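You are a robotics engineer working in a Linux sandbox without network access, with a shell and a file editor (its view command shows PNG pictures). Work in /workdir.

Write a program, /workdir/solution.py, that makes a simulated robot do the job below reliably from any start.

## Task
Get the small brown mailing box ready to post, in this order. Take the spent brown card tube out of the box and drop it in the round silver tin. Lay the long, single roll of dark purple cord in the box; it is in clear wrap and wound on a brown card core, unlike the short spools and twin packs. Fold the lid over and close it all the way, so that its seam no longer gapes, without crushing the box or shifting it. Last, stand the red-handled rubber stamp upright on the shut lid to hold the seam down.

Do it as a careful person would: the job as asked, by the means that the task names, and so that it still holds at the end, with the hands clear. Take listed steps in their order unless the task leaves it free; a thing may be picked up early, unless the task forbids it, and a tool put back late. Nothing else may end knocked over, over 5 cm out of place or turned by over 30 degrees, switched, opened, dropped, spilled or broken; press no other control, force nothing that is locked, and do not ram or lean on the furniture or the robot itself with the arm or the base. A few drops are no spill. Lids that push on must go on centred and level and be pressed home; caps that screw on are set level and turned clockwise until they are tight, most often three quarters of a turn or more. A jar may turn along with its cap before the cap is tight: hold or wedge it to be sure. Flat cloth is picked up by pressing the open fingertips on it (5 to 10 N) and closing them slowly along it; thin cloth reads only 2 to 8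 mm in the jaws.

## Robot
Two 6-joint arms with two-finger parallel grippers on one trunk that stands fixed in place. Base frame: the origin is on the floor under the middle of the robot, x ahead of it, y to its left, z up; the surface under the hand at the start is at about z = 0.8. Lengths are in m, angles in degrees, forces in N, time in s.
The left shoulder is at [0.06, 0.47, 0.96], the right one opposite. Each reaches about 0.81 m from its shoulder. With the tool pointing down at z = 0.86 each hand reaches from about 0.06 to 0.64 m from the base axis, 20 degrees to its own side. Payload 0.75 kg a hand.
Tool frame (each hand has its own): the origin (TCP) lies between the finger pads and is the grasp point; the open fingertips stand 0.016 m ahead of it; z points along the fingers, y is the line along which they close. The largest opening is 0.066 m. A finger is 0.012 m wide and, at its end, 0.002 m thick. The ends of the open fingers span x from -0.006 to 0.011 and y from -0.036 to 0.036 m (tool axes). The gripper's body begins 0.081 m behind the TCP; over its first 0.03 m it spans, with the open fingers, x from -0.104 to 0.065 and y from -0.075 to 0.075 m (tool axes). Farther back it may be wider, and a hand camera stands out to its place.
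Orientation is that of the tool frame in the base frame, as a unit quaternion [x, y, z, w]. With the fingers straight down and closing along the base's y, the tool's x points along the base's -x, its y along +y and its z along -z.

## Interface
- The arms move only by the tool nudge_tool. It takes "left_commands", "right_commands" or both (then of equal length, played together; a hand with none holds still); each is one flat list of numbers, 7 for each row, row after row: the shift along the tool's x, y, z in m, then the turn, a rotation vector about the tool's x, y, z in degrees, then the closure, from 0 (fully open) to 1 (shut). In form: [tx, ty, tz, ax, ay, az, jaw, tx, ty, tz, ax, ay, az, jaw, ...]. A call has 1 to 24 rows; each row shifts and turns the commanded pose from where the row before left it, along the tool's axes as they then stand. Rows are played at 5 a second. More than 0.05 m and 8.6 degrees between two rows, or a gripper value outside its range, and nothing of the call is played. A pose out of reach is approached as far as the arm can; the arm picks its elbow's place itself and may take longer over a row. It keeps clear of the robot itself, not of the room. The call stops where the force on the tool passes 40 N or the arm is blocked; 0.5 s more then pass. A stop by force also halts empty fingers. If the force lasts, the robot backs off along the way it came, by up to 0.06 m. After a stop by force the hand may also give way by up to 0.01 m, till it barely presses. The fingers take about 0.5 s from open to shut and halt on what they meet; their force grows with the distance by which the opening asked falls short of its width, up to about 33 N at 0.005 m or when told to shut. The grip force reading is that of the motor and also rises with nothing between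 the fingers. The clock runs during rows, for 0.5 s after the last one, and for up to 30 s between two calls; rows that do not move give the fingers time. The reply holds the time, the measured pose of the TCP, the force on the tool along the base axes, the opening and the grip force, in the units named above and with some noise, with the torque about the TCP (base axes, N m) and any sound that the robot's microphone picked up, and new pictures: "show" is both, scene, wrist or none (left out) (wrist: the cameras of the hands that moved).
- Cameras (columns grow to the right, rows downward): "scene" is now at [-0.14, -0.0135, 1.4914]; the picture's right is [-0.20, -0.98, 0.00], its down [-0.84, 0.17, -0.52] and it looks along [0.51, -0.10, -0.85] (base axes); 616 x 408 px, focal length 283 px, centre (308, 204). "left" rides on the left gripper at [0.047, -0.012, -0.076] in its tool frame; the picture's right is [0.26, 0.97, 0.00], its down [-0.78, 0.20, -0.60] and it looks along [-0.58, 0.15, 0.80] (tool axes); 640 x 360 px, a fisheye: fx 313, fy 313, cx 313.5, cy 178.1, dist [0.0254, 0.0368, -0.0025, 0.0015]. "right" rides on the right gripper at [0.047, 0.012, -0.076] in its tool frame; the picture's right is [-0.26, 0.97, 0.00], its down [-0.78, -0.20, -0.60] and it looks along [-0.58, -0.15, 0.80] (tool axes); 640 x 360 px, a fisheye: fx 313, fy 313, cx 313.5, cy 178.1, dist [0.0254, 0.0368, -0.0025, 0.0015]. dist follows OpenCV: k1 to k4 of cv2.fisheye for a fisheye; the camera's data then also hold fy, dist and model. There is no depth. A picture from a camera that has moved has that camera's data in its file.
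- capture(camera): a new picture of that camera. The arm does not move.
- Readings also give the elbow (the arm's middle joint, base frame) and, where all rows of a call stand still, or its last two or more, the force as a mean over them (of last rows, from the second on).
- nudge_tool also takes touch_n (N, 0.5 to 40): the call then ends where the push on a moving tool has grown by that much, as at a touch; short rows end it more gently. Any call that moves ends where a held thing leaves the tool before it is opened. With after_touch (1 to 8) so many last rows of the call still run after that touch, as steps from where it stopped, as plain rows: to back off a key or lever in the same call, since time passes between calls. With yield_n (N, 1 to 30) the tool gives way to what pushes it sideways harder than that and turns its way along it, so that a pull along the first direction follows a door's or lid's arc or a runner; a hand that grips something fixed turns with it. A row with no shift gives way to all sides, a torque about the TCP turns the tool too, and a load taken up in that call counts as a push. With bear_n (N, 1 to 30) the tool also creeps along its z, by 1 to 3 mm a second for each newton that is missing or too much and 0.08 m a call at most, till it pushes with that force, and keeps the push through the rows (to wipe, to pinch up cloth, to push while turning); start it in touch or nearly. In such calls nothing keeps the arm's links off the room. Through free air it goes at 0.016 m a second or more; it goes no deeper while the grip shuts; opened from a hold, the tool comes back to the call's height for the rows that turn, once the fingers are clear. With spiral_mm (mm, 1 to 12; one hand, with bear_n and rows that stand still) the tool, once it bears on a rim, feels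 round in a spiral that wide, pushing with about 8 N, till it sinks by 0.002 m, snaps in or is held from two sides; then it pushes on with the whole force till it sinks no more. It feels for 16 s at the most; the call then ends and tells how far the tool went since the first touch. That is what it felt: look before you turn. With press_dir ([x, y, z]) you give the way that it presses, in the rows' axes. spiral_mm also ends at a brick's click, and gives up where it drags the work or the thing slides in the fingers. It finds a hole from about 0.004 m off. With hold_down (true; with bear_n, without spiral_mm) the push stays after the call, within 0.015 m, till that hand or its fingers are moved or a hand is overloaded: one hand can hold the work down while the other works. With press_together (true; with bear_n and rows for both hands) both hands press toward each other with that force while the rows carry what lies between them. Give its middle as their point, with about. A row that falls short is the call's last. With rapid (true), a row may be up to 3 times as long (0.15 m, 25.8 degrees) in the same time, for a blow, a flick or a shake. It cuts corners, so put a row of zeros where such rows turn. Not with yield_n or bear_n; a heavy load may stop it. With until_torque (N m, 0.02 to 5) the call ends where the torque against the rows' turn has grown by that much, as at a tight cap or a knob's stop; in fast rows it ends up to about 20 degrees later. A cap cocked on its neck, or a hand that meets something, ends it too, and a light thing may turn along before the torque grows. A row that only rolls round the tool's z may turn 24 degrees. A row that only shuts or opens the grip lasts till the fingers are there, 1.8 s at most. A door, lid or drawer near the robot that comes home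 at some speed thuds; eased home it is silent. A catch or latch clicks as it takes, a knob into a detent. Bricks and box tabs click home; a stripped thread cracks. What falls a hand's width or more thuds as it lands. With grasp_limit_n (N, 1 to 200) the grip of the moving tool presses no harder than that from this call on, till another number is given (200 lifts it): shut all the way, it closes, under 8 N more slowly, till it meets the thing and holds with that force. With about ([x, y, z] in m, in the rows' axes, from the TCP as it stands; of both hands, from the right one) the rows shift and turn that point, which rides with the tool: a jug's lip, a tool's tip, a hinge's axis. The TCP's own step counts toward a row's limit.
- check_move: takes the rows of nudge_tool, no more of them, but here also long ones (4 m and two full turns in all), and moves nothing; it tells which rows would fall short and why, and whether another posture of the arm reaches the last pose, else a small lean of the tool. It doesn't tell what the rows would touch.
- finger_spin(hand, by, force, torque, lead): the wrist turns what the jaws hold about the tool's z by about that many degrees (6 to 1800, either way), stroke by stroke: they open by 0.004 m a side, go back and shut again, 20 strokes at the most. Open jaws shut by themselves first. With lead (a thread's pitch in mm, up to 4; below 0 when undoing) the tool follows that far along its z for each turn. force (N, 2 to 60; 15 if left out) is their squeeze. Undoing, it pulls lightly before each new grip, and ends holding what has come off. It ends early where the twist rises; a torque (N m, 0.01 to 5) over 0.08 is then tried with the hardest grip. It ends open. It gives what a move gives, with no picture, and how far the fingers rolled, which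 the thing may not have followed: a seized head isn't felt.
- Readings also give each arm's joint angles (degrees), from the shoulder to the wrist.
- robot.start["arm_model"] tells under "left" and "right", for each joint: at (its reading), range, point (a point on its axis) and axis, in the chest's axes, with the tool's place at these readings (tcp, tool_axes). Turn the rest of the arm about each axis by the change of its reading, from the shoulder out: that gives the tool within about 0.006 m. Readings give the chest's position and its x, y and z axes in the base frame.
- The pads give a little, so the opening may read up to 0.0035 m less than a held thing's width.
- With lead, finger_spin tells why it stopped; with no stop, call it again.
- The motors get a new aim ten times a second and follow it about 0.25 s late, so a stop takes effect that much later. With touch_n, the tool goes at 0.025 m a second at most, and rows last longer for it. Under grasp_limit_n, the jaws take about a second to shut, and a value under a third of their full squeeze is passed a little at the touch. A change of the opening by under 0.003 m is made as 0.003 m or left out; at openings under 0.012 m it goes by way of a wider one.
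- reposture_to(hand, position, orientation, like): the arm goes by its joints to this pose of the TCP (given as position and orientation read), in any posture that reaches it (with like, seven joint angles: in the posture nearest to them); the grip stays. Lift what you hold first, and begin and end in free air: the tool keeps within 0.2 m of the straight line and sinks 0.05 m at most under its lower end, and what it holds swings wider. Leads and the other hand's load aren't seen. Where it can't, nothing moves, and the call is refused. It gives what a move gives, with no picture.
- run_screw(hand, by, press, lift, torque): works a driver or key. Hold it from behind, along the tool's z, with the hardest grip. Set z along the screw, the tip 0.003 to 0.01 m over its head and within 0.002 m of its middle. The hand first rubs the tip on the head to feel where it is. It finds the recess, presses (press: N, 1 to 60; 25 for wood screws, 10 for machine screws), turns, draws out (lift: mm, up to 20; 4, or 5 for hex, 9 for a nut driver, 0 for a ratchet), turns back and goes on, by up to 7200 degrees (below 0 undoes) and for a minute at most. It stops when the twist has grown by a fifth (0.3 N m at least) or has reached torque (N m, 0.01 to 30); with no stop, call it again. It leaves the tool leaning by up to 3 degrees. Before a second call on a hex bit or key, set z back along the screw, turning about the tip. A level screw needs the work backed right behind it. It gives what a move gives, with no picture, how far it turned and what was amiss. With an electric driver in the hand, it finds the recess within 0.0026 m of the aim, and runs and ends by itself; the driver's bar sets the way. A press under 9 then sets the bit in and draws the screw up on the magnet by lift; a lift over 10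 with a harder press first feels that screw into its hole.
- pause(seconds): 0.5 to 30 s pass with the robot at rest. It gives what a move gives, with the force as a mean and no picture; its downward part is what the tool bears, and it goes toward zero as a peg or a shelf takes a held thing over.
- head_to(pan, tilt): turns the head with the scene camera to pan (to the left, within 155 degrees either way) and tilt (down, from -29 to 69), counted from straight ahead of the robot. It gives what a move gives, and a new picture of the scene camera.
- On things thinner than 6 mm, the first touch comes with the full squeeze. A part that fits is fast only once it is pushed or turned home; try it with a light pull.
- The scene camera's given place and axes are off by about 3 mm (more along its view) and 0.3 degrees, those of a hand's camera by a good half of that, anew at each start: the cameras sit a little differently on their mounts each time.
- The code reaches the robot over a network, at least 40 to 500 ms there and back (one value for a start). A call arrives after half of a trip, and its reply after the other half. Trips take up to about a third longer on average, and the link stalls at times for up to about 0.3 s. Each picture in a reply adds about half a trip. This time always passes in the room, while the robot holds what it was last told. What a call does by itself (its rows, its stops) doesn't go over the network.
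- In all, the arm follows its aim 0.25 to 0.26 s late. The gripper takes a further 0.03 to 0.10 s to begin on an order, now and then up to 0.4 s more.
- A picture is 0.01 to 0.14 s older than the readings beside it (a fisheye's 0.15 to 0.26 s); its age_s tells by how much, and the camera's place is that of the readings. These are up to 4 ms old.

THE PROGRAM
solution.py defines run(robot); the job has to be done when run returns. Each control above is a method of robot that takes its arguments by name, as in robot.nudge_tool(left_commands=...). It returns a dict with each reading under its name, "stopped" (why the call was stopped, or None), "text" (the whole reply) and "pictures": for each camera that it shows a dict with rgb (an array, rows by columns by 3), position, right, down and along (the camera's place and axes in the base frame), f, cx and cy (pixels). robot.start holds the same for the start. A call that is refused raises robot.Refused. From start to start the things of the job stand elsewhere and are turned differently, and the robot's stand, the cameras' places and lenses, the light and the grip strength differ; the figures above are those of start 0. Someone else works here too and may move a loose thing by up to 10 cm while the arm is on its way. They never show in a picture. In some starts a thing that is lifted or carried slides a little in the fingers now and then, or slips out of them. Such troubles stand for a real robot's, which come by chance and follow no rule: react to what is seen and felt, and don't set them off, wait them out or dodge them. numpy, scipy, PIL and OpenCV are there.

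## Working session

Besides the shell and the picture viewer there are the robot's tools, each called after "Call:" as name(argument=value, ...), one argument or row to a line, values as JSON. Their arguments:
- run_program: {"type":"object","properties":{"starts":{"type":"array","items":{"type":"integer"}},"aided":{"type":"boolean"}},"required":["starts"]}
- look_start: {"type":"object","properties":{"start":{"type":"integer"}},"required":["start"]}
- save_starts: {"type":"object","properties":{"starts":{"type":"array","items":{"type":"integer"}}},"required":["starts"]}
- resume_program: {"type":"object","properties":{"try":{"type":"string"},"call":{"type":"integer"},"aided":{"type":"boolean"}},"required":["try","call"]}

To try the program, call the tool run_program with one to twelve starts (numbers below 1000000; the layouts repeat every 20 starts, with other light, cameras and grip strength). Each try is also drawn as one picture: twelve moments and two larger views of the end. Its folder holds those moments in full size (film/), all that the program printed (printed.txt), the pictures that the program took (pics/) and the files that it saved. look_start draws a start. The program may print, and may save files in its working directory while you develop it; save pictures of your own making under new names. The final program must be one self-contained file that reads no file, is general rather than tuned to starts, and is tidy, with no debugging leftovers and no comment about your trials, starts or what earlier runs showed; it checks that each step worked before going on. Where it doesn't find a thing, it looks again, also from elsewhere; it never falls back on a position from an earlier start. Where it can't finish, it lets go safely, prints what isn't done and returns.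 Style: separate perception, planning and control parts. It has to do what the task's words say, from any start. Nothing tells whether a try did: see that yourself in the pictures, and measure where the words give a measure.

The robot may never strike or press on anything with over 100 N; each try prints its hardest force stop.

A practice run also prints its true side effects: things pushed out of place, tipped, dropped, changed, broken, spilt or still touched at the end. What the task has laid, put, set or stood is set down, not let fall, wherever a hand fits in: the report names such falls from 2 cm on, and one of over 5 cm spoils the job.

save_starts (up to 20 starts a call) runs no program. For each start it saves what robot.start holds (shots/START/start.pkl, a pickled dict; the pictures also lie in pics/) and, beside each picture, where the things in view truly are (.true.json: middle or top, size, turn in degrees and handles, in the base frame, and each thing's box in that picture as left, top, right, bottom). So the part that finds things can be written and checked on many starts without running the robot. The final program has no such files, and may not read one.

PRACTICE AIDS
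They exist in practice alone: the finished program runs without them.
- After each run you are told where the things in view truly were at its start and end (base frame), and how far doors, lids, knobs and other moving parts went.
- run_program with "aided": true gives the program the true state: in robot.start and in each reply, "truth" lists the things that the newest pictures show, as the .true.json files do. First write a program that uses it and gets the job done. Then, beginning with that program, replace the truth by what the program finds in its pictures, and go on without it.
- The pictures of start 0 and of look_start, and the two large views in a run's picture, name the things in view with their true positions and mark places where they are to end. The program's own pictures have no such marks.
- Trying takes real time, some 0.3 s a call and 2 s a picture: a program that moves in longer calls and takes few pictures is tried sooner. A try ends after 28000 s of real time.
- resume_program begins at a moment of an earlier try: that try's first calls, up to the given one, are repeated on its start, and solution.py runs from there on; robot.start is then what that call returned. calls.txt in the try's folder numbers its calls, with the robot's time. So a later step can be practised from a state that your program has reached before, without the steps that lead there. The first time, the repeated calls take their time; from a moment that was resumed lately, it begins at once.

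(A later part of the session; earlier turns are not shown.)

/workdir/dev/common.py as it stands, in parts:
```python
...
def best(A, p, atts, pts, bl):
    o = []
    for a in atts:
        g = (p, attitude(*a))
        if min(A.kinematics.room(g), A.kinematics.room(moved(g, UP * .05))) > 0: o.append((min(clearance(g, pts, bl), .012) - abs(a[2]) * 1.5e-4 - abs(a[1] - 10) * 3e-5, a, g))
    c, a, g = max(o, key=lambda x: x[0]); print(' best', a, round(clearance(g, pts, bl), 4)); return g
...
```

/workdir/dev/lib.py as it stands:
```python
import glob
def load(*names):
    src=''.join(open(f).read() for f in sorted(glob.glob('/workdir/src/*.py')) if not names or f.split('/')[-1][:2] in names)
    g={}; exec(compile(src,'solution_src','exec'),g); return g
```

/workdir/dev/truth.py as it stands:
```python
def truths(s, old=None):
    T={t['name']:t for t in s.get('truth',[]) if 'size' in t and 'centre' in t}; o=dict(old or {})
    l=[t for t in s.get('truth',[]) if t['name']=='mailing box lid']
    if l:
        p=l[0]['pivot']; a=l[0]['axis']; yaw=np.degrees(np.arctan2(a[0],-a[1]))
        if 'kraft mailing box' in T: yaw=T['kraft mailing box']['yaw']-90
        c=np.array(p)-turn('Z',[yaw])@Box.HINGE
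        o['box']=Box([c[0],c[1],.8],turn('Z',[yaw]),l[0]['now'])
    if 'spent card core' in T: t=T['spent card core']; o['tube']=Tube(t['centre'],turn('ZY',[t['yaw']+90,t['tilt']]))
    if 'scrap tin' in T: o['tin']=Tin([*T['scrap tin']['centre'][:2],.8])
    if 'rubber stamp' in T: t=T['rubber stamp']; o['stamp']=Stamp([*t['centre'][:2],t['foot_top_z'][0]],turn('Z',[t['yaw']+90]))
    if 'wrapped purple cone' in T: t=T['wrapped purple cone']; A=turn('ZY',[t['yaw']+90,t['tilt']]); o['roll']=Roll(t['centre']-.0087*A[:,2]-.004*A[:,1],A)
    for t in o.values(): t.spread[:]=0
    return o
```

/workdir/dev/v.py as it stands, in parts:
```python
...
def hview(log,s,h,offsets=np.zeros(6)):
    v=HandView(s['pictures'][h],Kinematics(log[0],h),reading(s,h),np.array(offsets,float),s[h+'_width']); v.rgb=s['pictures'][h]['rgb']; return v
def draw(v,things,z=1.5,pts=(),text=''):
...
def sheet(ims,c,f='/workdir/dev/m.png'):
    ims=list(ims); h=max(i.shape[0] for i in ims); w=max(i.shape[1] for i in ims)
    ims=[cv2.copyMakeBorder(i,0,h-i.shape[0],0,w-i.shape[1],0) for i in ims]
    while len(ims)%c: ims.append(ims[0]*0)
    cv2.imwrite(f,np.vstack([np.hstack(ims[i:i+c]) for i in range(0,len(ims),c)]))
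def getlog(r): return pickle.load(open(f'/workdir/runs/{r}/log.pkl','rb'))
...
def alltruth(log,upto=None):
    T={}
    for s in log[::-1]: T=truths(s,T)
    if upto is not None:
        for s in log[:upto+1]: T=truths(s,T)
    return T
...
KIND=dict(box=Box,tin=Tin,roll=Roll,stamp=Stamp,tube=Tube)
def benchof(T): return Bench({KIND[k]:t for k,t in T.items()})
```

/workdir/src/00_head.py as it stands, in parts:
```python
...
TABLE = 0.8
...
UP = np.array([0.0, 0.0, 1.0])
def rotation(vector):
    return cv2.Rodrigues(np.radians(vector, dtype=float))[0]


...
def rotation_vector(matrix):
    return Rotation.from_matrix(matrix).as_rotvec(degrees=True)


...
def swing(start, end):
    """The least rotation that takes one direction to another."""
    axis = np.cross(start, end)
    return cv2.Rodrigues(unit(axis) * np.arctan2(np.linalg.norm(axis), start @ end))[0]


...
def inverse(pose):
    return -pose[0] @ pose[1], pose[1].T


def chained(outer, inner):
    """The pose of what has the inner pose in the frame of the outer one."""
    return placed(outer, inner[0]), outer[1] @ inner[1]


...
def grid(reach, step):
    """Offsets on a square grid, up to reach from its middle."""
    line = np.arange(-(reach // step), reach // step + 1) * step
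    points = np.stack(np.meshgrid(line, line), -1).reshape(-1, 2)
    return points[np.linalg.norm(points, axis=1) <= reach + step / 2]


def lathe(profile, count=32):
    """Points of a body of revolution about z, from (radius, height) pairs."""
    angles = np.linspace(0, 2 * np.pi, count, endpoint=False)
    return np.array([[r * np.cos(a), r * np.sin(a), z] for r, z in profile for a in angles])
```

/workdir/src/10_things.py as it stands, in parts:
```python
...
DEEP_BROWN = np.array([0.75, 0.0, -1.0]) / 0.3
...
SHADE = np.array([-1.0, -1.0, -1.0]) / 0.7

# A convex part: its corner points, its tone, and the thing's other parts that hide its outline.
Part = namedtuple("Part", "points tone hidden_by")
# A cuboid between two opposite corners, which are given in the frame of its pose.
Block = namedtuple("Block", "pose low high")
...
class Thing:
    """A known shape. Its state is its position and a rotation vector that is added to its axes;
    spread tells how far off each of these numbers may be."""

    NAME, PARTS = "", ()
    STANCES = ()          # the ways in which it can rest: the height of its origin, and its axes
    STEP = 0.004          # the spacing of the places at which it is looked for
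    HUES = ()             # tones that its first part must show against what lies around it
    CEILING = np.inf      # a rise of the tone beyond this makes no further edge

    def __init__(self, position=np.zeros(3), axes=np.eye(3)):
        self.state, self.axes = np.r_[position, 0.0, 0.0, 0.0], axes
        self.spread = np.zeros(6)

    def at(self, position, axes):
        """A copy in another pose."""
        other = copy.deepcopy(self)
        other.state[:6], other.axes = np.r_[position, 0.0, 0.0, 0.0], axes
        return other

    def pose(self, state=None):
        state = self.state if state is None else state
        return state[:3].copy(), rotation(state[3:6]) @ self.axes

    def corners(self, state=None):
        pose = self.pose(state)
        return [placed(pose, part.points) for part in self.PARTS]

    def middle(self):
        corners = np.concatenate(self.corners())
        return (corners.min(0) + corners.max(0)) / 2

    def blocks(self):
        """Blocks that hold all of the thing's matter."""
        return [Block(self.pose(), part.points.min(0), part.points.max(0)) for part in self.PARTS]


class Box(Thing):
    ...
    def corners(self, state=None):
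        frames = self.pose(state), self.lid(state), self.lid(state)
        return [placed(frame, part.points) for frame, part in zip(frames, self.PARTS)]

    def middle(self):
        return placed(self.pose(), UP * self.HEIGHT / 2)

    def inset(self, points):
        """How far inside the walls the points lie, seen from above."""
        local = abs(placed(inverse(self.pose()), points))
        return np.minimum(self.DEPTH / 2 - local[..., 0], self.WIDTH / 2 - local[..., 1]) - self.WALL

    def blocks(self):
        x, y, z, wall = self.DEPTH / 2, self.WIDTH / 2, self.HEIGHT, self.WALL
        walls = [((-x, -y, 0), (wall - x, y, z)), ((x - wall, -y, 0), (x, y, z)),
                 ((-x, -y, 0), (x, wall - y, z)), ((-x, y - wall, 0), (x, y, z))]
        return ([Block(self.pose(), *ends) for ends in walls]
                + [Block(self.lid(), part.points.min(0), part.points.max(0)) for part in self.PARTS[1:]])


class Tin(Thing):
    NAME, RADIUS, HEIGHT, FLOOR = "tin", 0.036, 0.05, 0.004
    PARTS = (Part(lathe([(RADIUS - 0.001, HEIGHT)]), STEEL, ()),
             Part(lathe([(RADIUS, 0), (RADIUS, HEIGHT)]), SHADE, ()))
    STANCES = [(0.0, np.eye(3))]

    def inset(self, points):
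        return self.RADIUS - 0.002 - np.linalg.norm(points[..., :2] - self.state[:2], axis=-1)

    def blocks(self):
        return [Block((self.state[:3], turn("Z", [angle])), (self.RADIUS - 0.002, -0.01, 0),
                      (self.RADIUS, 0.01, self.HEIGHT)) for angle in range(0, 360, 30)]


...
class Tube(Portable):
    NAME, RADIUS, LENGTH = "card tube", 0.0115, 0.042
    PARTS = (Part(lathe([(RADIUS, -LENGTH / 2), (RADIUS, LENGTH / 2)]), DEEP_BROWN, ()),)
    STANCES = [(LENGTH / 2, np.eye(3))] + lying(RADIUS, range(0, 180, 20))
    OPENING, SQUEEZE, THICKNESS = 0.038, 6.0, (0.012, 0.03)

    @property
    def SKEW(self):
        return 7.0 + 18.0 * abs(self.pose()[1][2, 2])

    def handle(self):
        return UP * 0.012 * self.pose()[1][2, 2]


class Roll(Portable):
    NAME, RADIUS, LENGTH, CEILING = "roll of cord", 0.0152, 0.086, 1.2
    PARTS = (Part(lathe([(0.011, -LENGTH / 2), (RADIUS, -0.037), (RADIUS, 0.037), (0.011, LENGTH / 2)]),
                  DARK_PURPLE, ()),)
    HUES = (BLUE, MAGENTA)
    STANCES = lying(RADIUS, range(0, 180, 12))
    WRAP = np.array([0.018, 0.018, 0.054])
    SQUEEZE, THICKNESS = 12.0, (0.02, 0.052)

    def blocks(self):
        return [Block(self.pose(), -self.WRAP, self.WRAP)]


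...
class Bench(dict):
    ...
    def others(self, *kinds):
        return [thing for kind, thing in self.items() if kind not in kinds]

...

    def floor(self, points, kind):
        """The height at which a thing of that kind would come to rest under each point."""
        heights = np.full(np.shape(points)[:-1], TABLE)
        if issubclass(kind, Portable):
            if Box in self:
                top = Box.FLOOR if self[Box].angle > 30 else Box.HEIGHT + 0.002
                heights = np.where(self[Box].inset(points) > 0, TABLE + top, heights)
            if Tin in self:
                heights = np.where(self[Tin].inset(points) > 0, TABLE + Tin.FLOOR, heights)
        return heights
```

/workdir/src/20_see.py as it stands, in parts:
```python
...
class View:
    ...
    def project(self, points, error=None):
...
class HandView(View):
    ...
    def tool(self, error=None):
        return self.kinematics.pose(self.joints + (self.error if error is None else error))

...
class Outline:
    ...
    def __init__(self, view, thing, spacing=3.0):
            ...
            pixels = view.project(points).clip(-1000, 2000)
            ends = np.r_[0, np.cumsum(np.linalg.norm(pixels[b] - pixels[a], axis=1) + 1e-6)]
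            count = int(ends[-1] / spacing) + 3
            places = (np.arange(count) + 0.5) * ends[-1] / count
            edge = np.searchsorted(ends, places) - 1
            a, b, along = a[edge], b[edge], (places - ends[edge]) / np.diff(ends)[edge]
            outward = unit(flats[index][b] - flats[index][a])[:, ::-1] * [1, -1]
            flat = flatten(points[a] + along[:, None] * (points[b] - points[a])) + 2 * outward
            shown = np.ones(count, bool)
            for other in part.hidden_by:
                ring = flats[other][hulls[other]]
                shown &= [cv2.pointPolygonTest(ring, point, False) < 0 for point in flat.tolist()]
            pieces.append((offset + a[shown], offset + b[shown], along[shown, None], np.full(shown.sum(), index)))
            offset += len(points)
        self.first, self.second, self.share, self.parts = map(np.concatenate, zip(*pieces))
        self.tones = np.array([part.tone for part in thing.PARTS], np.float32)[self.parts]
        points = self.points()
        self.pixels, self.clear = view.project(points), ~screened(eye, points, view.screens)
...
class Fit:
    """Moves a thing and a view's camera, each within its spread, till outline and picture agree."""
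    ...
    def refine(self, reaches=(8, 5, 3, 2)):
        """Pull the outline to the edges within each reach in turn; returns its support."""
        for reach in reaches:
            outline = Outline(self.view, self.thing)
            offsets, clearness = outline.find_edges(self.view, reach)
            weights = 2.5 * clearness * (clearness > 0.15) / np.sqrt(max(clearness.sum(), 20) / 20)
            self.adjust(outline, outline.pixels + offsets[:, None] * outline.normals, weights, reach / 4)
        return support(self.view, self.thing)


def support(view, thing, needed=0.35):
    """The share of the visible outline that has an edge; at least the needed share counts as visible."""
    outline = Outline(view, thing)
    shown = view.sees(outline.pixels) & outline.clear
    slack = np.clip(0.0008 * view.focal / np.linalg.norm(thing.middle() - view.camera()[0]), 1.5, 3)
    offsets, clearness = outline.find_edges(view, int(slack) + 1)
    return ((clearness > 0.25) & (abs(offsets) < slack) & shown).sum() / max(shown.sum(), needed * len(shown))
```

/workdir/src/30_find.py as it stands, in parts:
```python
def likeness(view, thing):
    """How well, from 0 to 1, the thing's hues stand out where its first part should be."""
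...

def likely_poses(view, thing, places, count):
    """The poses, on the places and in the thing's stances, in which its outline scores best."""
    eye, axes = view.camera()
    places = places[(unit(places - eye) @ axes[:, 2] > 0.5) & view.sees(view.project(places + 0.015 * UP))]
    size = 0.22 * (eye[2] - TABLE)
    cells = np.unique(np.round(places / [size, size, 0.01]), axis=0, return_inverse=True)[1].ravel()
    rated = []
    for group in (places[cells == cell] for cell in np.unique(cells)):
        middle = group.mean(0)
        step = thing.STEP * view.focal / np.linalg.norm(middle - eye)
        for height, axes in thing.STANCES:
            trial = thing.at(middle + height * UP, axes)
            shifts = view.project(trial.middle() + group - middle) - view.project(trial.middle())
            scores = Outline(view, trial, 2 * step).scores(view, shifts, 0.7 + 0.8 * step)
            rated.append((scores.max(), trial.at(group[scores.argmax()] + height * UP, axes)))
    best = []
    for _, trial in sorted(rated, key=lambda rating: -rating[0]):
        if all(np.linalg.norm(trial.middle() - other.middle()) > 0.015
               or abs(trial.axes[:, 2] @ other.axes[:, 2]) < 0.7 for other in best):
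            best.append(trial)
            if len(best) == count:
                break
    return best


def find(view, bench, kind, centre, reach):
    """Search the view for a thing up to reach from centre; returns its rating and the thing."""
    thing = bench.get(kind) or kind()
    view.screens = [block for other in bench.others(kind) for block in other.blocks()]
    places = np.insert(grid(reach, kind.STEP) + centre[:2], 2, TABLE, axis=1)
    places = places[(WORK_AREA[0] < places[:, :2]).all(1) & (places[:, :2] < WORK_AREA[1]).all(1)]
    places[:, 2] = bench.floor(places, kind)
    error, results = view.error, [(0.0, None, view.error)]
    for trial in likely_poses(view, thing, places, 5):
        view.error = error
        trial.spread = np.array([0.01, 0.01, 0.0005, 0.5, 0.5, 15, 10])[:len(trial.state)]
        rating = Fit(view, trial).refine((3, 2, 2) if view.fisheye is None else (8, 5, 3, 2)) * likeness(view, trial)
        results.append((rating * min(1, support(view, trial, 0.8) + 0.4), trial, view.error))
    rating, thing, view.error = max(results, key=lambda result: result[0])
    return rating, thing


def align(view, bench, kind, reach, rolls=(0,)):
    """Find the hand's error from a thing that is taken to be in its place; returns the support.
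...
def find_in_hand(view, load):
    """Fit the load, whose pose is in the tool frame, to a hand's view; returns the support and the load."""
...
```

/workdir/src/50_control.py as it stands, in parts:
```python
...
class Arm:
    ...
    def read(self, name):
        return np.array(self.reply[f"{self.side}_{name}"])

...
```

View /workdir/dev/m.png

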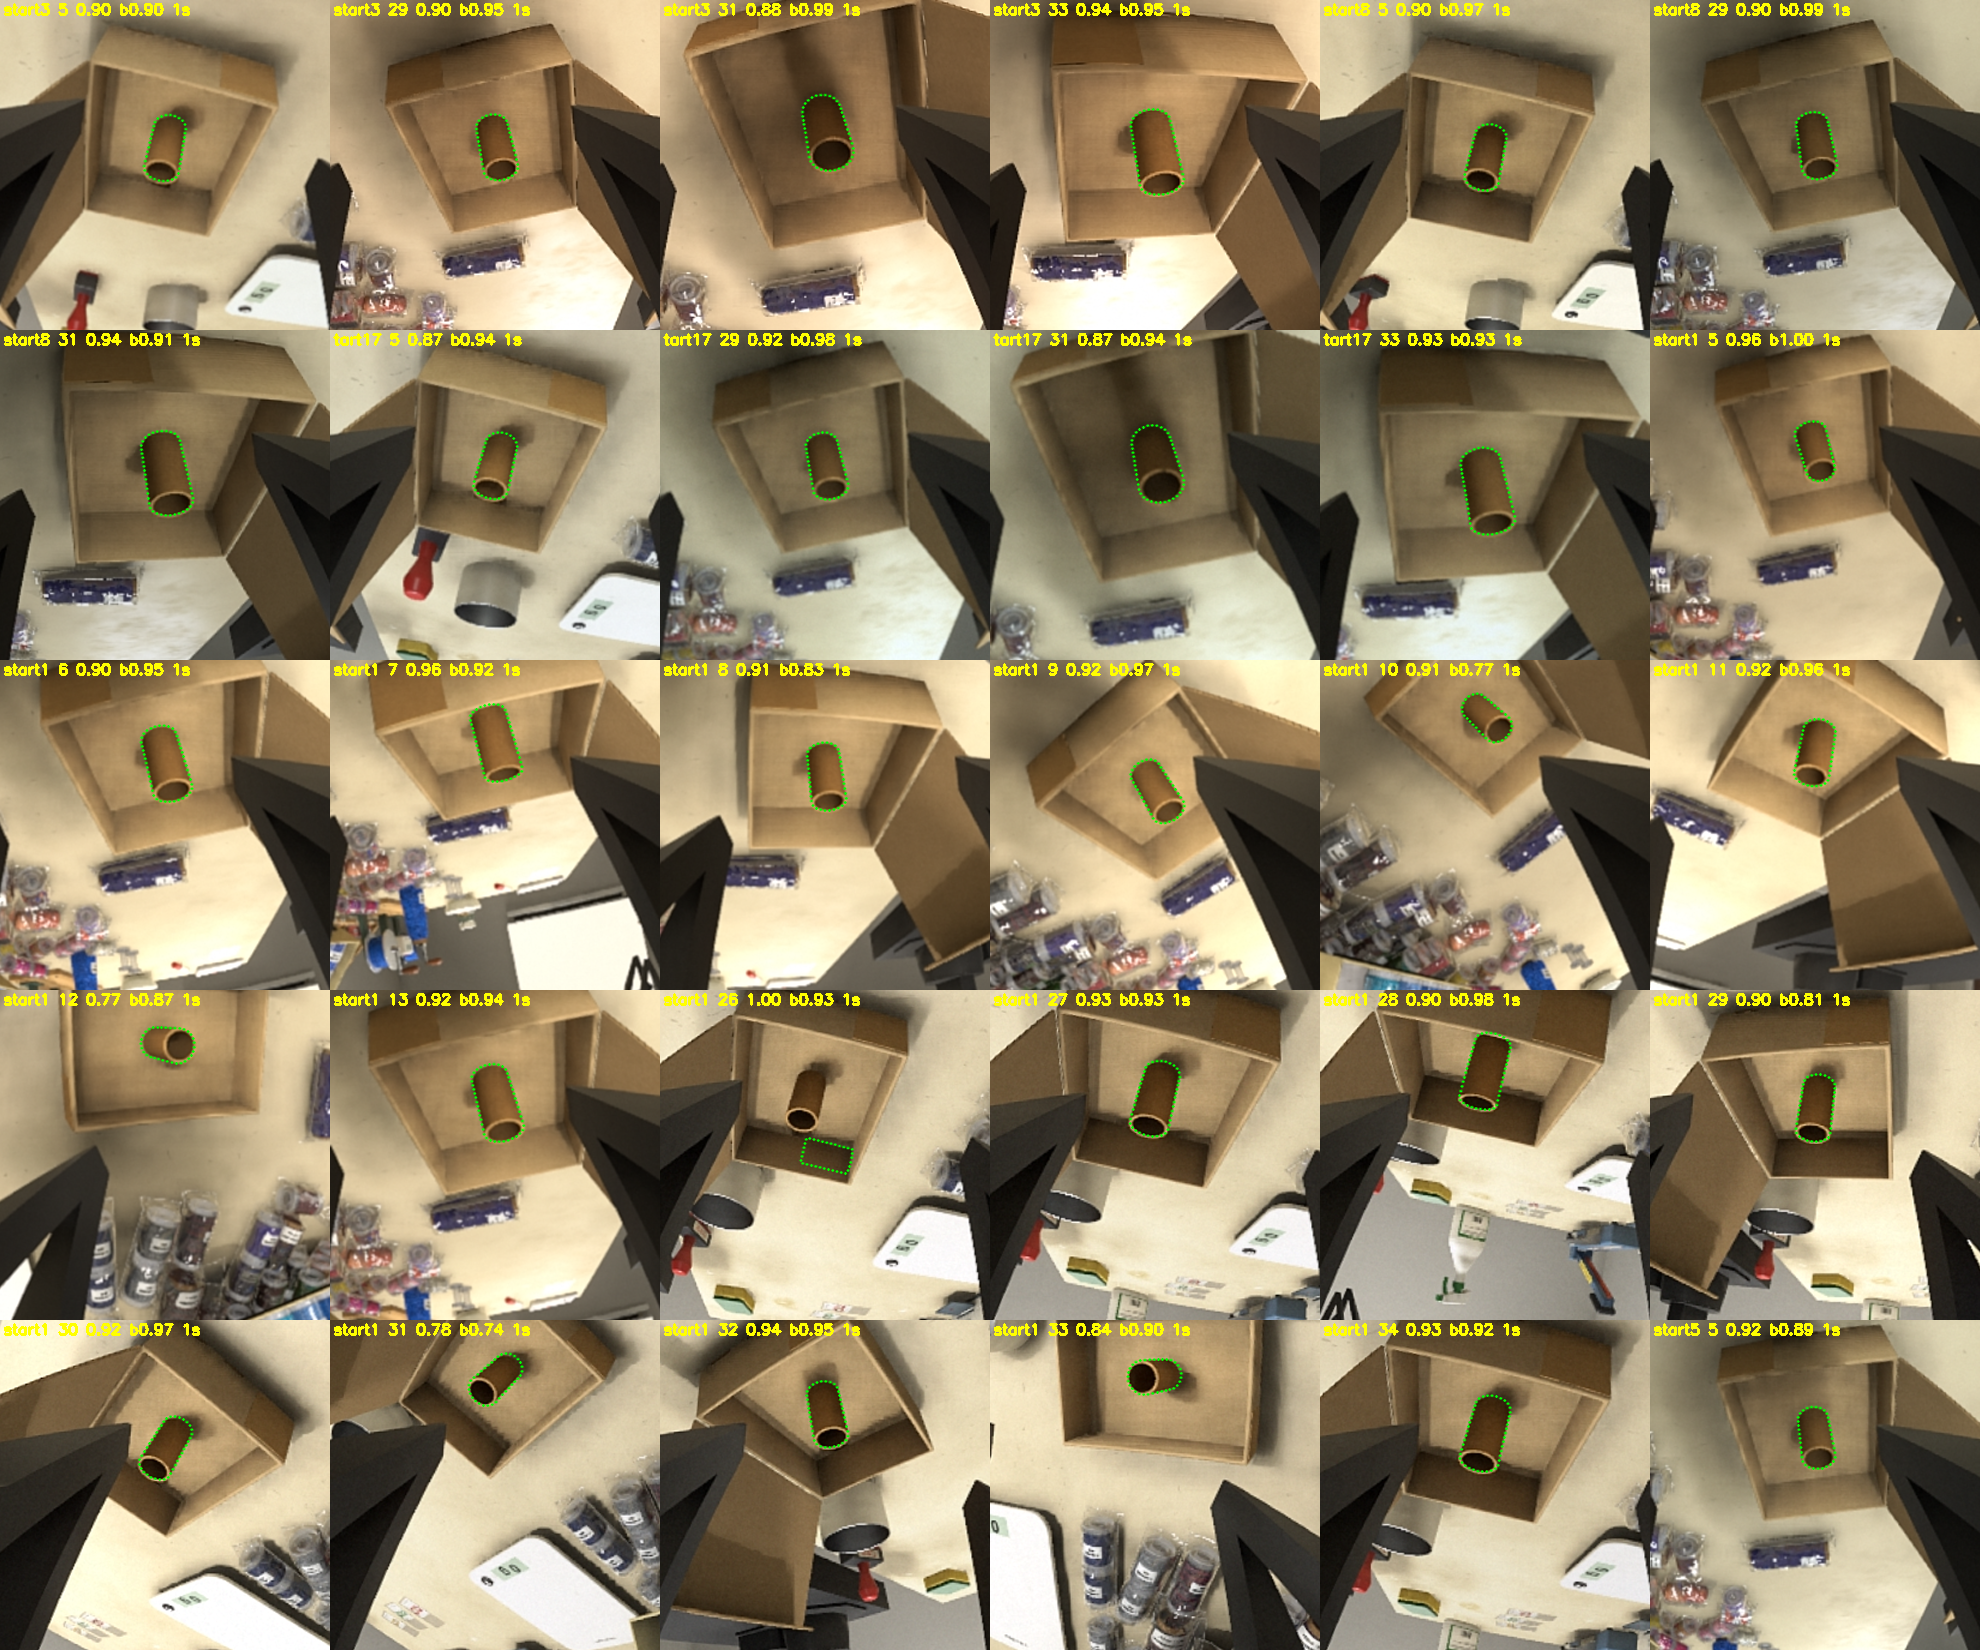

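```bash
cd /workdir; python3 - <<'E'
s=open('src/10_things.py').read()
s=s.replace('''# A convex part: its corner points, its tone, and the thing's other parts that hide its outline.
Part = namedtuple("Part", "points tone hidden_by")''','''# A convex part: its corner points, its tone, and the thing's other parts that hide its outline.
# A flat one shows only from the side that it faces.
Part = namedtuple("Part", "points tone hidden_by faces", defaults=((), None))''')
s=s.replace('''    PARTS = (Part(lathe([(RADIUS, -LENGTH / 2), (RADIUS, LENGTH / 2)]), DEEP_BROWN, ()),)
''','''    PARTS = (Part(lathe([(RADIUS, -LENGTH / 2), (RADIUS, LENGTH / 2)]), DEEP_BROWN),
             Part(lathe([(RADIUS - 0.002, LENGTH / 2)]), SHADE, faces=UP),
             Part(lathe([(RADIUS - 0.002, -LENGTH / 2)]), SHADE, faces=-UP))
''')
s=s.replace("STEEL, ()),","STEEL),").replace("SHADE, ()))","SHADE))").replace("DARK_PURPLE, ()),)","DARK_PURPLE),)")
s=s.replace("for part in self.PARTS]\n\n\nclass Box","for part in self.PARTS\n                if part.faces is None]\n\n\nclass Box")
s=s.replace('''    def floor(self''','''    def admits(self, thing):
        """Whether the thing could be where it is without passing through a wall."""
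        for container in self.others(type(thing), Tube, Roll, Stamp):
            points = np.concatenate(thing.corners())
            insets = container.inset(points[points[:, 2] < TABLE + container.HEIGHT - 0.005])
            if len(insets) and insets.min() < -0.005 and insets.max() > 0.004:
                return False
        return True

    def floor(self''')
open('src/10_things.py','w').write(s)
s=open('src/20_see.py').read()
s=s.replace('''            shown = np.ones(count, bool)
''','''            shown = np.full(count, part.faces is None or thing.pose()[1] @ part.faces @ ahead < -0.25)
''')
open('src/20_see.py','w').write(s)
s=open('src/30_find.py').read()
s=s.replace('''    for trial in likely_poses(view, thing, places, 5):
''','''    for trial in itertools.islice(filter(bench.admits, likely_poses(view, thing, places)), 5):
''').replace("def likely_poses(view, thing, places, count):","def likely_poses(view, thing, places):").replace('''"""The poses, on the places and in the thing's stances, in which its outline scores best."""''','''"""Yield the thing in distinct poses, on the places and in its stances, the best scoring first."""''')
s=s.replace('''            best.append(trial)
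            if len(best) == count:
                break
    return best
''','''            best.append(trial)
            yield trial
''')
s=s.replace('''        results.append((rating * min(1, support(view, trial, 0.8) + 0.4), trial, view.error))
''','''        rating *= min(1, support(view, trial, 0.8) + 0.4) * bench.admits(trial)
        results.append((rating - 0.3 * np.linalg.norm(trial.middle()[:2] - centre[:2]), trial, view.error))
''')
open('src/30_find.py','w').write(s)
E
cd dev; python3 f4.py tube 011_start3 006_start0 006_start1 006_start2 | grep -v calib;  python3 f4.py roll 011_start3 011_start8 011_start17 008_start0| grep -v calib; python3 f4.py stamp,tin 010_start0 006_start1 006_start5| grep -v calib
```

```text
 5:tube 0.78 (0,-1,0) 29:tube 0.83 (0,0,0) 31:tube 0.77 (0,0,0) 33:tube 0.81 (0,0,0)
 5:tube 0.81 (0,10,-9) 6:tube 0.85 (0,0,0) 7:tube 0.90 (0,0,0) 8:tube 0.88 (0,0,0) 9:tube 0.91 (0,0,0) 10:tube 0.87 (-2,4,0) 11:tube 0.88 (0,0,0) 12:tube 0.72 (2,0,0) 13:tube 0.84 (0,0,0) 26:tube 0.79 (1,0,0) 27:tube 0.79 (1,0,0) 28:tube 0.77 (0,1,0) 29:tube 0.82 (1,0,0) 30:tube 0.78 (1,-1,0) 31:tube 0.84 (-24,-78,-13) 32:tube 0.79 (0,0,0) 33:tube 0.72 (2,0,0) 34:tube 0.81 (1,0,0)
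 5:tube 0.82 (0,1,0) 6:tube 0.81 (0,1,0) 7:tube 0.91 (0,0,0) 8:tube 0.86 (0,0,0) 9:tube 0.87 (0,0,0) 10:tube 0.82 (-2,4,0) 11:tube 0.84 (0,1,0) 12:tube 0.72 (2,0,0) 13:tube 0.83 (0,0,0) 26:tube 0.80 (0,-9,-9) 27:tube 0.86 (1,0,0) 28:tube 0.90 (0,0,0) 29:tube 0.88 (1,0,0) 30:tube 0.83 (1,0,0) 31:tube 0.76 (3,-2,0) 32:tube 0.84 (0,0,0) 33:tube 0.72 (2,0,0) 34:tube 0.88 (1,0,0)
 5:tube 0.85 (0,0,0) 6:tube 0.81 (0,0,0) 7:tube 0.90 (0,0,0) 8:tube 0.86 (0,0,0) 9:tube 0.87 (0,0,0) 10:tube 0.82 (0,1,0) 11:tube 0.82 (0,0,0) 12:tube 0.72 (0,0,0) 13:tube 0.81 (0,0,0) 26:tube 0.80 (1,-10,-9) 27:tube 0.81 (1,0,0) 28:tube 0.89 (0,-1,0) 29:tube 0.83 (1,0,0) 30:tube 0.80 (0,0,0) 31:tube 0.86 (1,0,0) 32:tube 0.79 (0,0,0) 33:tube 0.72 (2,-1,0) 34:tube 0.80 (1,0,0)
 7:roll 0.83 (-2,-1,0) 9:roll 0.81 (-1,-1,0) 11:roll 0.71 (28,-15,0) 13:roll 0.75 (-5,2,0) 15:roll 0.72 (4,-1,0) 18:roll 0.85 (-2,0,0) 20:roll 0.59 (-9,0,0) 22:roll 0.63 (-2,0,0) 24:roll 0.66 (12,-3,0) 26:roll 0.80 (0,-2,0)
 7:roll 0.82 (0,0,0) 9:roll 0.74 (0,0,0) 11:roll 0.66 (3,-5,0) 13:roll 0.66 (-7,6,0) 15:roll 0.48 (-5,20,0) 18:roll 0.84 (0,2,0) 20:roll 0.56 (-9,4,0) 22:roll 0.57 (-1,1,0) 24:roll 0.81 (0,1,0) 26:roll 0.81 (0,0,0)
 7:roll 0.86 (-6,-5,0) 9:roll 0.81 (-6,-6,0) 11:roll 0.85 (-5,-5,0) 13:roll 0.44 (6,-15,0) 15:roll 0.45 (-1,12,0) 18:roll 0.78 (-5,-7,0) 20:roll 0.67 (-12,-6,0) 22:roll 0.54 (-7,-7,0) 24:roll 0.76 (-7,-6,0) 26:roll 0.73 (-3,-7,0)
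 36:roll 0.85 (-2,-4,0) 38:roll 0.63 (-15,0,3) 41:roll 0.70 (-13,0,3) 52:roll 0.63 (1,-19,1)
 5:stamp 0.84 (8,5,0) 7:stamp 0.84 (8,1,0) 9:stamp 0.96 (1,5,0) 12:stamp 0.97 (11,0,0) 15:stamp 0.94 (1,3,0) 18:stamp 0.93 (9,-3,0) 20:tin 0.81 (8,0,0) 22:tin 0.88 (10,4,0) 24:stamp 0.99 (1,0,0) 24:tin 0.91 (4,6,0) 27:stamp 0.97 (5,5,0) 28:stamp 0.96 (5,7,0) 42:stamp 0.96 (1,3,0)
 19:tin 0.93 (1,-2,0)
 18:tin 0.45 (84,110,0)
```

```bash
cd /workdir/dev; cat > f5.py <<'E'
from v import *
FAR=np.array([.5,.5,.7,1.5,1.5,1.5]); ims=[]
for r,i,h,n,c in (('006_start0',5,'right','tube',5),('006_start1',26,'left','tube',26),('011_start3',11,'left','roll',5),('011_start3',24,'left','roll',5),('011_start17',13,'left','roll',5),('011_start3',20,'left','roll',5)):
    log=getlog(r); T=alltruth(log,i); B=benchof(T); v=hview(log,log[c],h); v.spread=np.array([1.5,1.5,2,2,2,4.]); align(v,B,Box,36,(-8,-4,0,4,8)); e=v.error
    v=hview(log,log[i],h,e); v.spread=FAR*(.1 if n=='tube' else 1); t=T[n]; kind=KIND[n]; v.screens=[b for o in B.others(kind) for b in o.blocks()]
    places=np.insert(grid(.12,.004)+t.state[:2]+[.02,.03],2,TABLE,axis=1); places[:,2]=B.floor(places,kind)
    for u in itertools.islice(filter(B.admits,likely_poses(v,t,places)),5):
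        v.error=e; u.spread=np.array([0.01, 0.01, 0.0005, 0.5, 0.5, 15]); q=Fit(v,u).refine(); k=likeness(v,u)
        z=2.5 if n=='tube' else 1.1; im=draw(v,[u],z); p=(v.project(t.middle())*z).astype(int); im=cv2.copyMakeBorder(im,150,150,150,150,0)[p[1]+20:p[1]+280,p[0]+10:p[0]+290].copy()
        cv2.putText(im,'%.2f %.2f up%d (%d,%d)'%(q,k,u.axes[2,2]>.5,*((u.middle()-t.middle())[:2]*1e3)),(3,14),0,.5,(0,255,255),2); ims.append(im)
sheet(ims,5)
E
python3 f5.py
```

```text
(no output)
```

View /workdir/dev/m.png

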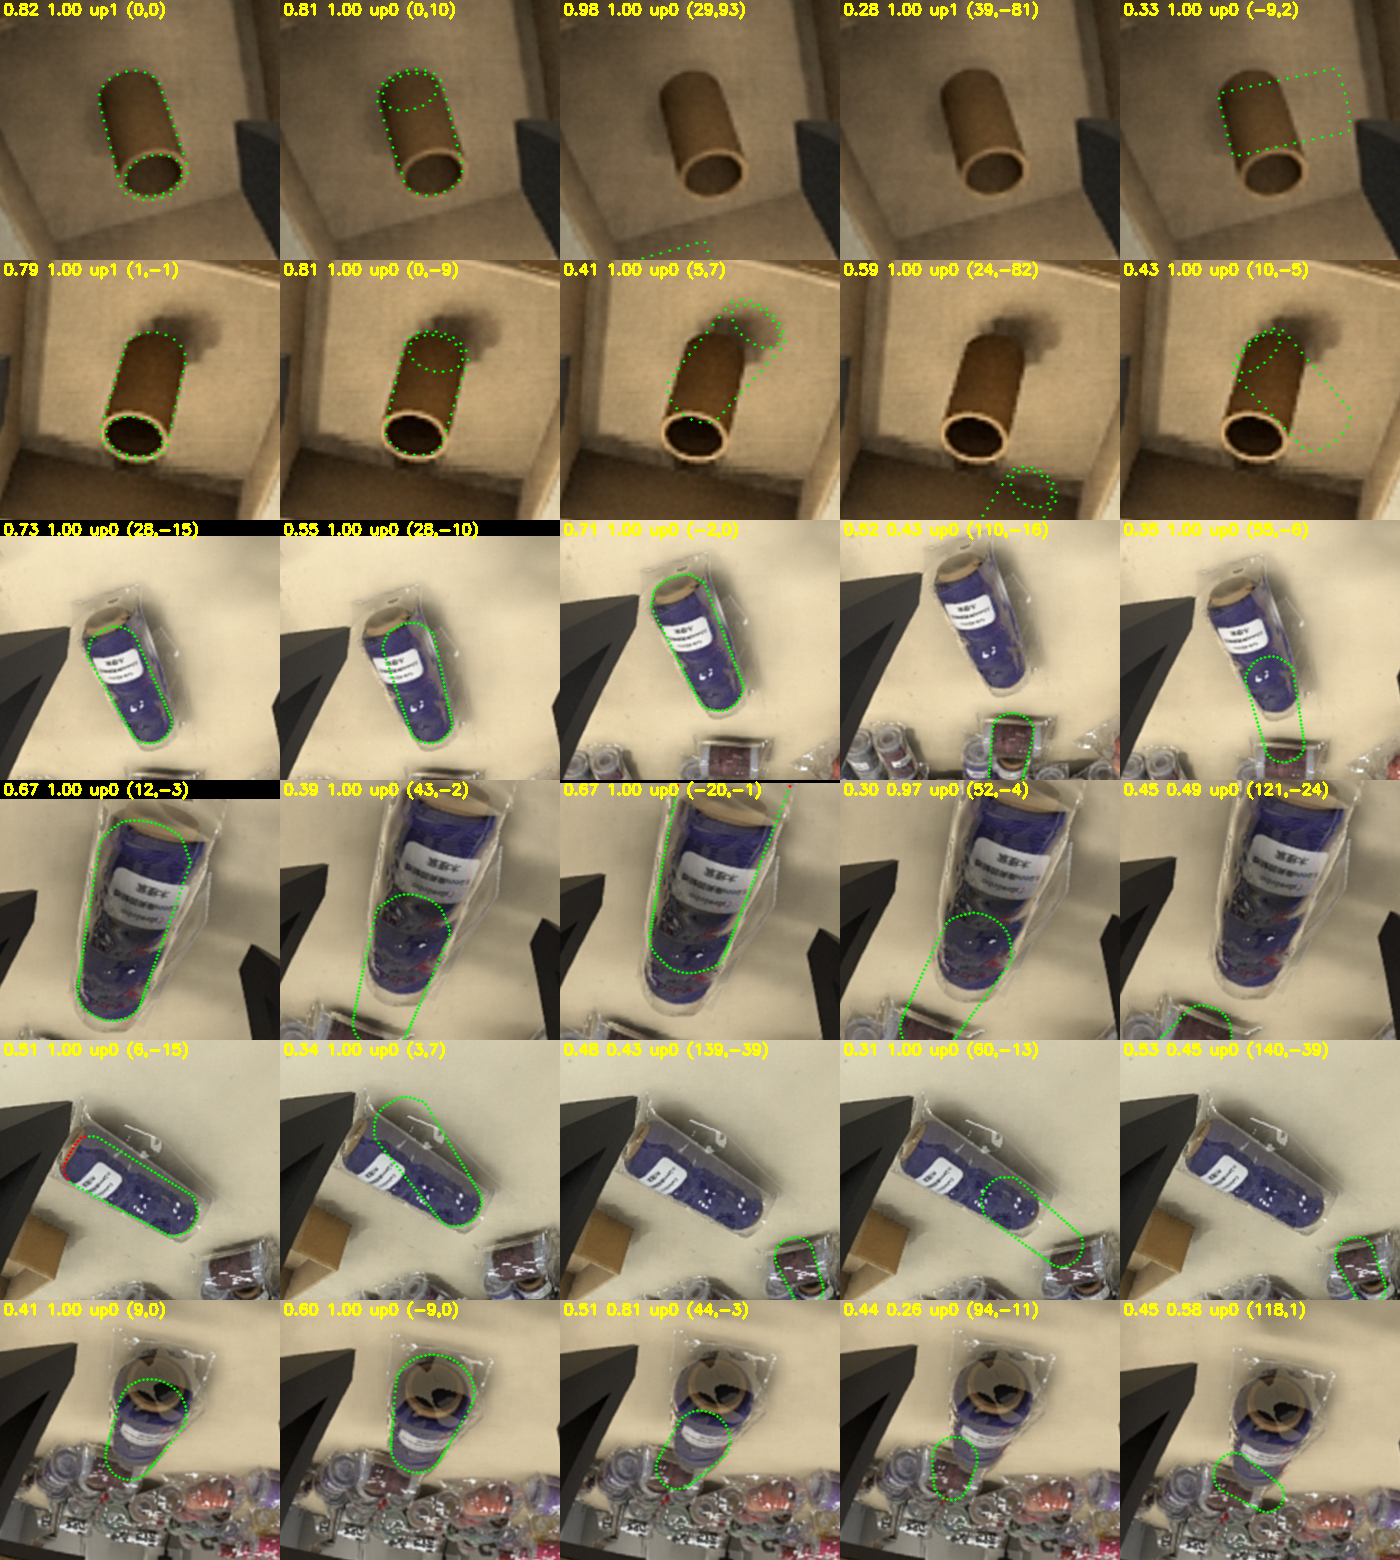

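```bash
cd /workdir; python3 - <<'E'
s=open('src/10_things.py').read()
s=s.replace('''    CEILING = np.inf ''','''    SHARPNESS = 2.5       # how much its edges are trusted, per pixel
    CEILING = np.inf ''')
s=s.replace('''    NAME, RADIUS, LENGTH, CEILING = "roll of cord", 0.0152, 0.086, 1.2
''','''    NAME, RADIUS, LENGTH = "roll of cord", 0.0152, 0.086
    SHARPNESS, CEILING = 0.4, 1.2
''')
open('src/10_things.py','w').write(s)
s=open('src/20_see.py').read()
s=s.replace("weights = 2.5 * clearness *","weights = self.thing.SHARPNESS * clearness *")
s=s.replace('''    return ((clearness > 0.25) & (abs(offsets) < slack) & shown).sum() / max(shown.sum(), needed * len(shown))
''','''    counts = np.bincount(outline.parts)[outline.parts]
    weights = np.minimum(1, 0.25 * len(counts) / counts)
    met = (clearness > 0.25) & (abs(offsets) < slack) & shown
    return weights @ met / max(weights @ shown, needed * weights.sum())
''').replace('''    """The share of the visible outline that has an edge; at least the needed share counts as visible."""''','''    """The share of the visible outline that has an edge, with no part outweighing the others.

    At least the needed share of the outline counts as visible.
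    """''')
open('src/20_see.py','w').write(s)
s=open('src/30_find.py').read()
s=s.replace('''        results.append((rating - 0.3 * np.linalg.norm(trial.middle()[:2] - centre[:2]), trial, view.error))
''','''        surprise = np.linalg.norm(trial.middle()[:2] - centre[:2]) + 0.15 * abs(trial.axes[2, 2] - thing.axes[2, 2])
        results.append((rating - 0.3 * surprise, trial, view.error))
''')
open('src/30_find.py','w').write(s)
E
cd dev; python3 f4.py tube 006_start0 006_start1 006_start2 | grep -v calib;  python3 f4.py roll 011_start3 011_start8 011_start17 008_start0| grep -v calib
cat > f6.py <<'E'
from v import *
ims=[]
for r,c,h,n,ids in (('008_start0',3,'right','tube',(8,9,11,12)),('008_start0',27,'left','roll',(44,46,47)),('008_start5',3,'right','tube',(9,11)),('008_start5',27,'left','roll',(41,43)),('010_start0',3,'right','stamp',(30,32,35))):
    log=getlog(r); v=hview(log,log[c],h); v.spread=np.array([1.5,1.5,2,2,2,4.]); align(v,benchof(alltruth(log,c)),Box,36,(-8,-4,0,4,8)); e=v.error
    for i in ids:
        T=alltruth(log,i); B=benchof(T); v=hview(log,log[i],h,e); t=T[n]; v.spread=np.array([.3,.3,.4,1,1,1.]); D=Tin if n=='tube' and i>9 else Box; txt=''; th=[]
        if i not in (44,41,30):
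            q,d=align(v,B,D,20); txt='al %.2f %s'%(q,((v.tool()[0]-v.tool(e)[0])*1e3).round(0)); th=[d]
        load=t.at(*chained(inverse(v.tool()),t.pose())); t0=time.time(); q,u=find_in_hand(v,load.at(load.pose()[0]+[.004,0,-.003],rotation([0,5,0])@load.pose()[1]))
        txt+=' ih %.2f %s %s'%(q,((u.middle()-load.middle())*1e3).round(0),rotation_vector(swing(load.pose()[1][:,2],u.pose()[1][:,2])).round(0)); print(r,i,txt,'%.1fs'%(time.time()-t0))
        v.screens=[]; ims.append(draw(v,th+[u.at(*chained(v.tool(),u.pose()))],.75,text='%s %d'%(r,i)))
sheet(ims,4)
E
python3 f6.py
```

```text
 5:tube 0.85 (0,1,0) 6:tube 0.89 (0,0,0) 7:tube 0.93 (0,0,0) 8:tube 0.91 (0,0,0) 9:tube 0.93 (0,0,0) 10:tube 0.83 (-2,4,0) 11:tube 0.91 (0,0,0) 12:tube 0.77 (2,0,0) 13:tube 0.88 (0,0,0) 26:tube 0.85 (1,0,0) 27:tube 0.85 (1,0,0) 28:tube 0.74 (0,1,0) 29:tube 0.81 (1,0,0) 30:tube 0.84 (1,-1,0) 31:tube 0.81 (3,-1,0) 32:tube 0.85 (0,0,0) 33:tube 0.77 (2,0,0) 34:tube 0.87 (1,0,0)
 5:tube 0.86 (0,1,0) 6:tube 0.86 (0,1,0) 7:tube 0.94 (0,0,0) 8:tube 0.90 (0,0,0) 9:tube 0.90 (0,0,0) 10:tube 0.79 (-2,4,0) 11:tube 0.89 (0,1,0) 12:tube 0.77 (2,0,0) 13:tube 0.87 (0,0,0) 26:tube 0.83 (1,-1,0) 27:tube 0.90 (1,0,0) 28:tube 0.93 (0,0,0) 29:tube 0.91 (1,0,0) 30:tube 0.87 (1,0,0) 31:tube 0.82 (3,-2,0) 32:tube 0.88 (0,0,0) 33:tube 0.77 (2,0,0) 34:tube 0.91 (1,0,0)
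 5:tube 0.89 (0,0,0) 6:tube 0.86 (0,0,0) 7:tube 0.93 (0,0,0) 8:tube 0.90 (0,0,0) 9:tube 0.90 (0,0,0) 10:tube 0.86 (0,1,0) 11:tube 0.86 (0,0,0) 12:tube 0.77 (0,0,0) 13:tube 0.87 (0,0,0) 26:tube 0.84 (1,-1,0) 27:tube 0.86 (1,0,0) 28:tube 0.92 (0,-1,0) 29:tube 0.81 (1,0,0) 30:tube 0.85 (0,0,0) 31:tube 0.89 (1,0,0) 32:tube 0.84 (0,0,0) 33:tube 0.77 (2,-1,0) 34:tube 0.86 (1,0,0)
 7:roll 0.84 (-3,-1,0) 9:roll 0.80 (-1,-1,0) 11:roll 0.42 (39,-2,0) 13:roll 0.81 (-2,-2,0) 15:roll 0.26 (0,9,0) 18:roll 0.78 (-4,0,0) 20:roll 0.54 (1,0,0) 22:roll 0.64 (-3,-1,0) 24:roll 0.67 (1,-2,0) 26:roll 0.78 (0,-1,0)
 7:roll 0.59 (-6,1,0) 9:roll 0.48 (-6,1,0) 11:roll 0.54 (-2,0,0) 13:roll 0.65 (-6,4,0) 15:roll 0.37 (-1,12,0) 18:roll 0.26 (38,2,0) 20:roll 0.50 (-13,5,0) 22:roll 0.47 (-6,2,0) 24:roll 0.58 (-3,1,0) 26:roll 0.79 (-6,2,0)
 7:roll 0.85 (-5,-6,0) 9:roll 0.80 (-5,-6,0) 11:roll 0.79 (-3,-6,0) 13:roll 0.36 (0,-12,0) 15:roll 0.40 (0,8,0) 18:roll 0.71 (-6,-6,0) 20:roll 0.48 (-16,-8,0) 22:roll 0.56 (-8,-6,0) 24:roll 0.66 (-7,-8,0) 26:roll 0.65 (-3,-7,0)
 36:roll 0.60 (-10,-1,0) 38:roll 0.57 (-24,-1,3) 41:roll 0.57 (-26,-4,3) 52:roll 0.47 (-1,-4,2)
008_start0 8 al 0.25 [-4. -4. -3.] ih 0.99 [ 3.  0. -2.] [-1. -1.  0.] 0.2s
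008_start0 9 al 0.31 [-5. -1. -3.] ih 0.90 [-0. -0. -1.] [-1. -1.  0.] 0.2s
008_start0 11 al 0.61 [-4.  2.  3.] ih 0.86 [-1. -0. -1.] [ 8. 16. -3.] 0.2s
008_start0 12 al 0.62 [-4.  2.  1.] ih 0.91 [-1. -1.  0.] [ 8. 16. -3.] 0.3s
008_start0 44  ih 0.47 [ 5. -1. -2.] [-1.  1. -3.] 0.3s
008_start0 46 al 0.19 [ 0.  0. -0.] ih 0.51 [-2. -1. -3.] [  1. -14.   1.] 0.2s
008_start0 47 al 0.23 [1. 0. 2.] ih 0.48 [ 1. -0. -2.] [  0. -10.   0.] 0.2s
008_start5 9 al 0.29 [-4.  0. -2.] ih 0.97 [-0. -1.  0.] [ 0.  1. -0.] 0.2s
008_start5 11 al 0.55 [-5.  1.  2.] ih 0.77 [ 0. -2. -3.] [ 19.  42. -16.] 0.3s
008_start5 41  ih 0.70 [ 4. -0. -4.] [ 0.  7. -1.] 0.2s
008_start5 43 al 0.33 [-2. -1. -3.] ih 0.61 [-1. -3. -5.] [-1.  2. -1.] 0.2s
010_start0 30  ih 0.86 [-6. -2.  2.] [-5.  0.  3.] 0.3s
010_start0 32 al 0.76 [-4.  1. -5.] ih 0.80 [-2.  3.  7.] [-5. -2.  3.] 0.3s
010_start0 35 al 0.85 [-4.  0. -4.] ih 0.82 [-3.  2.  9.] [-6.  3.  4.] 0.3s
```

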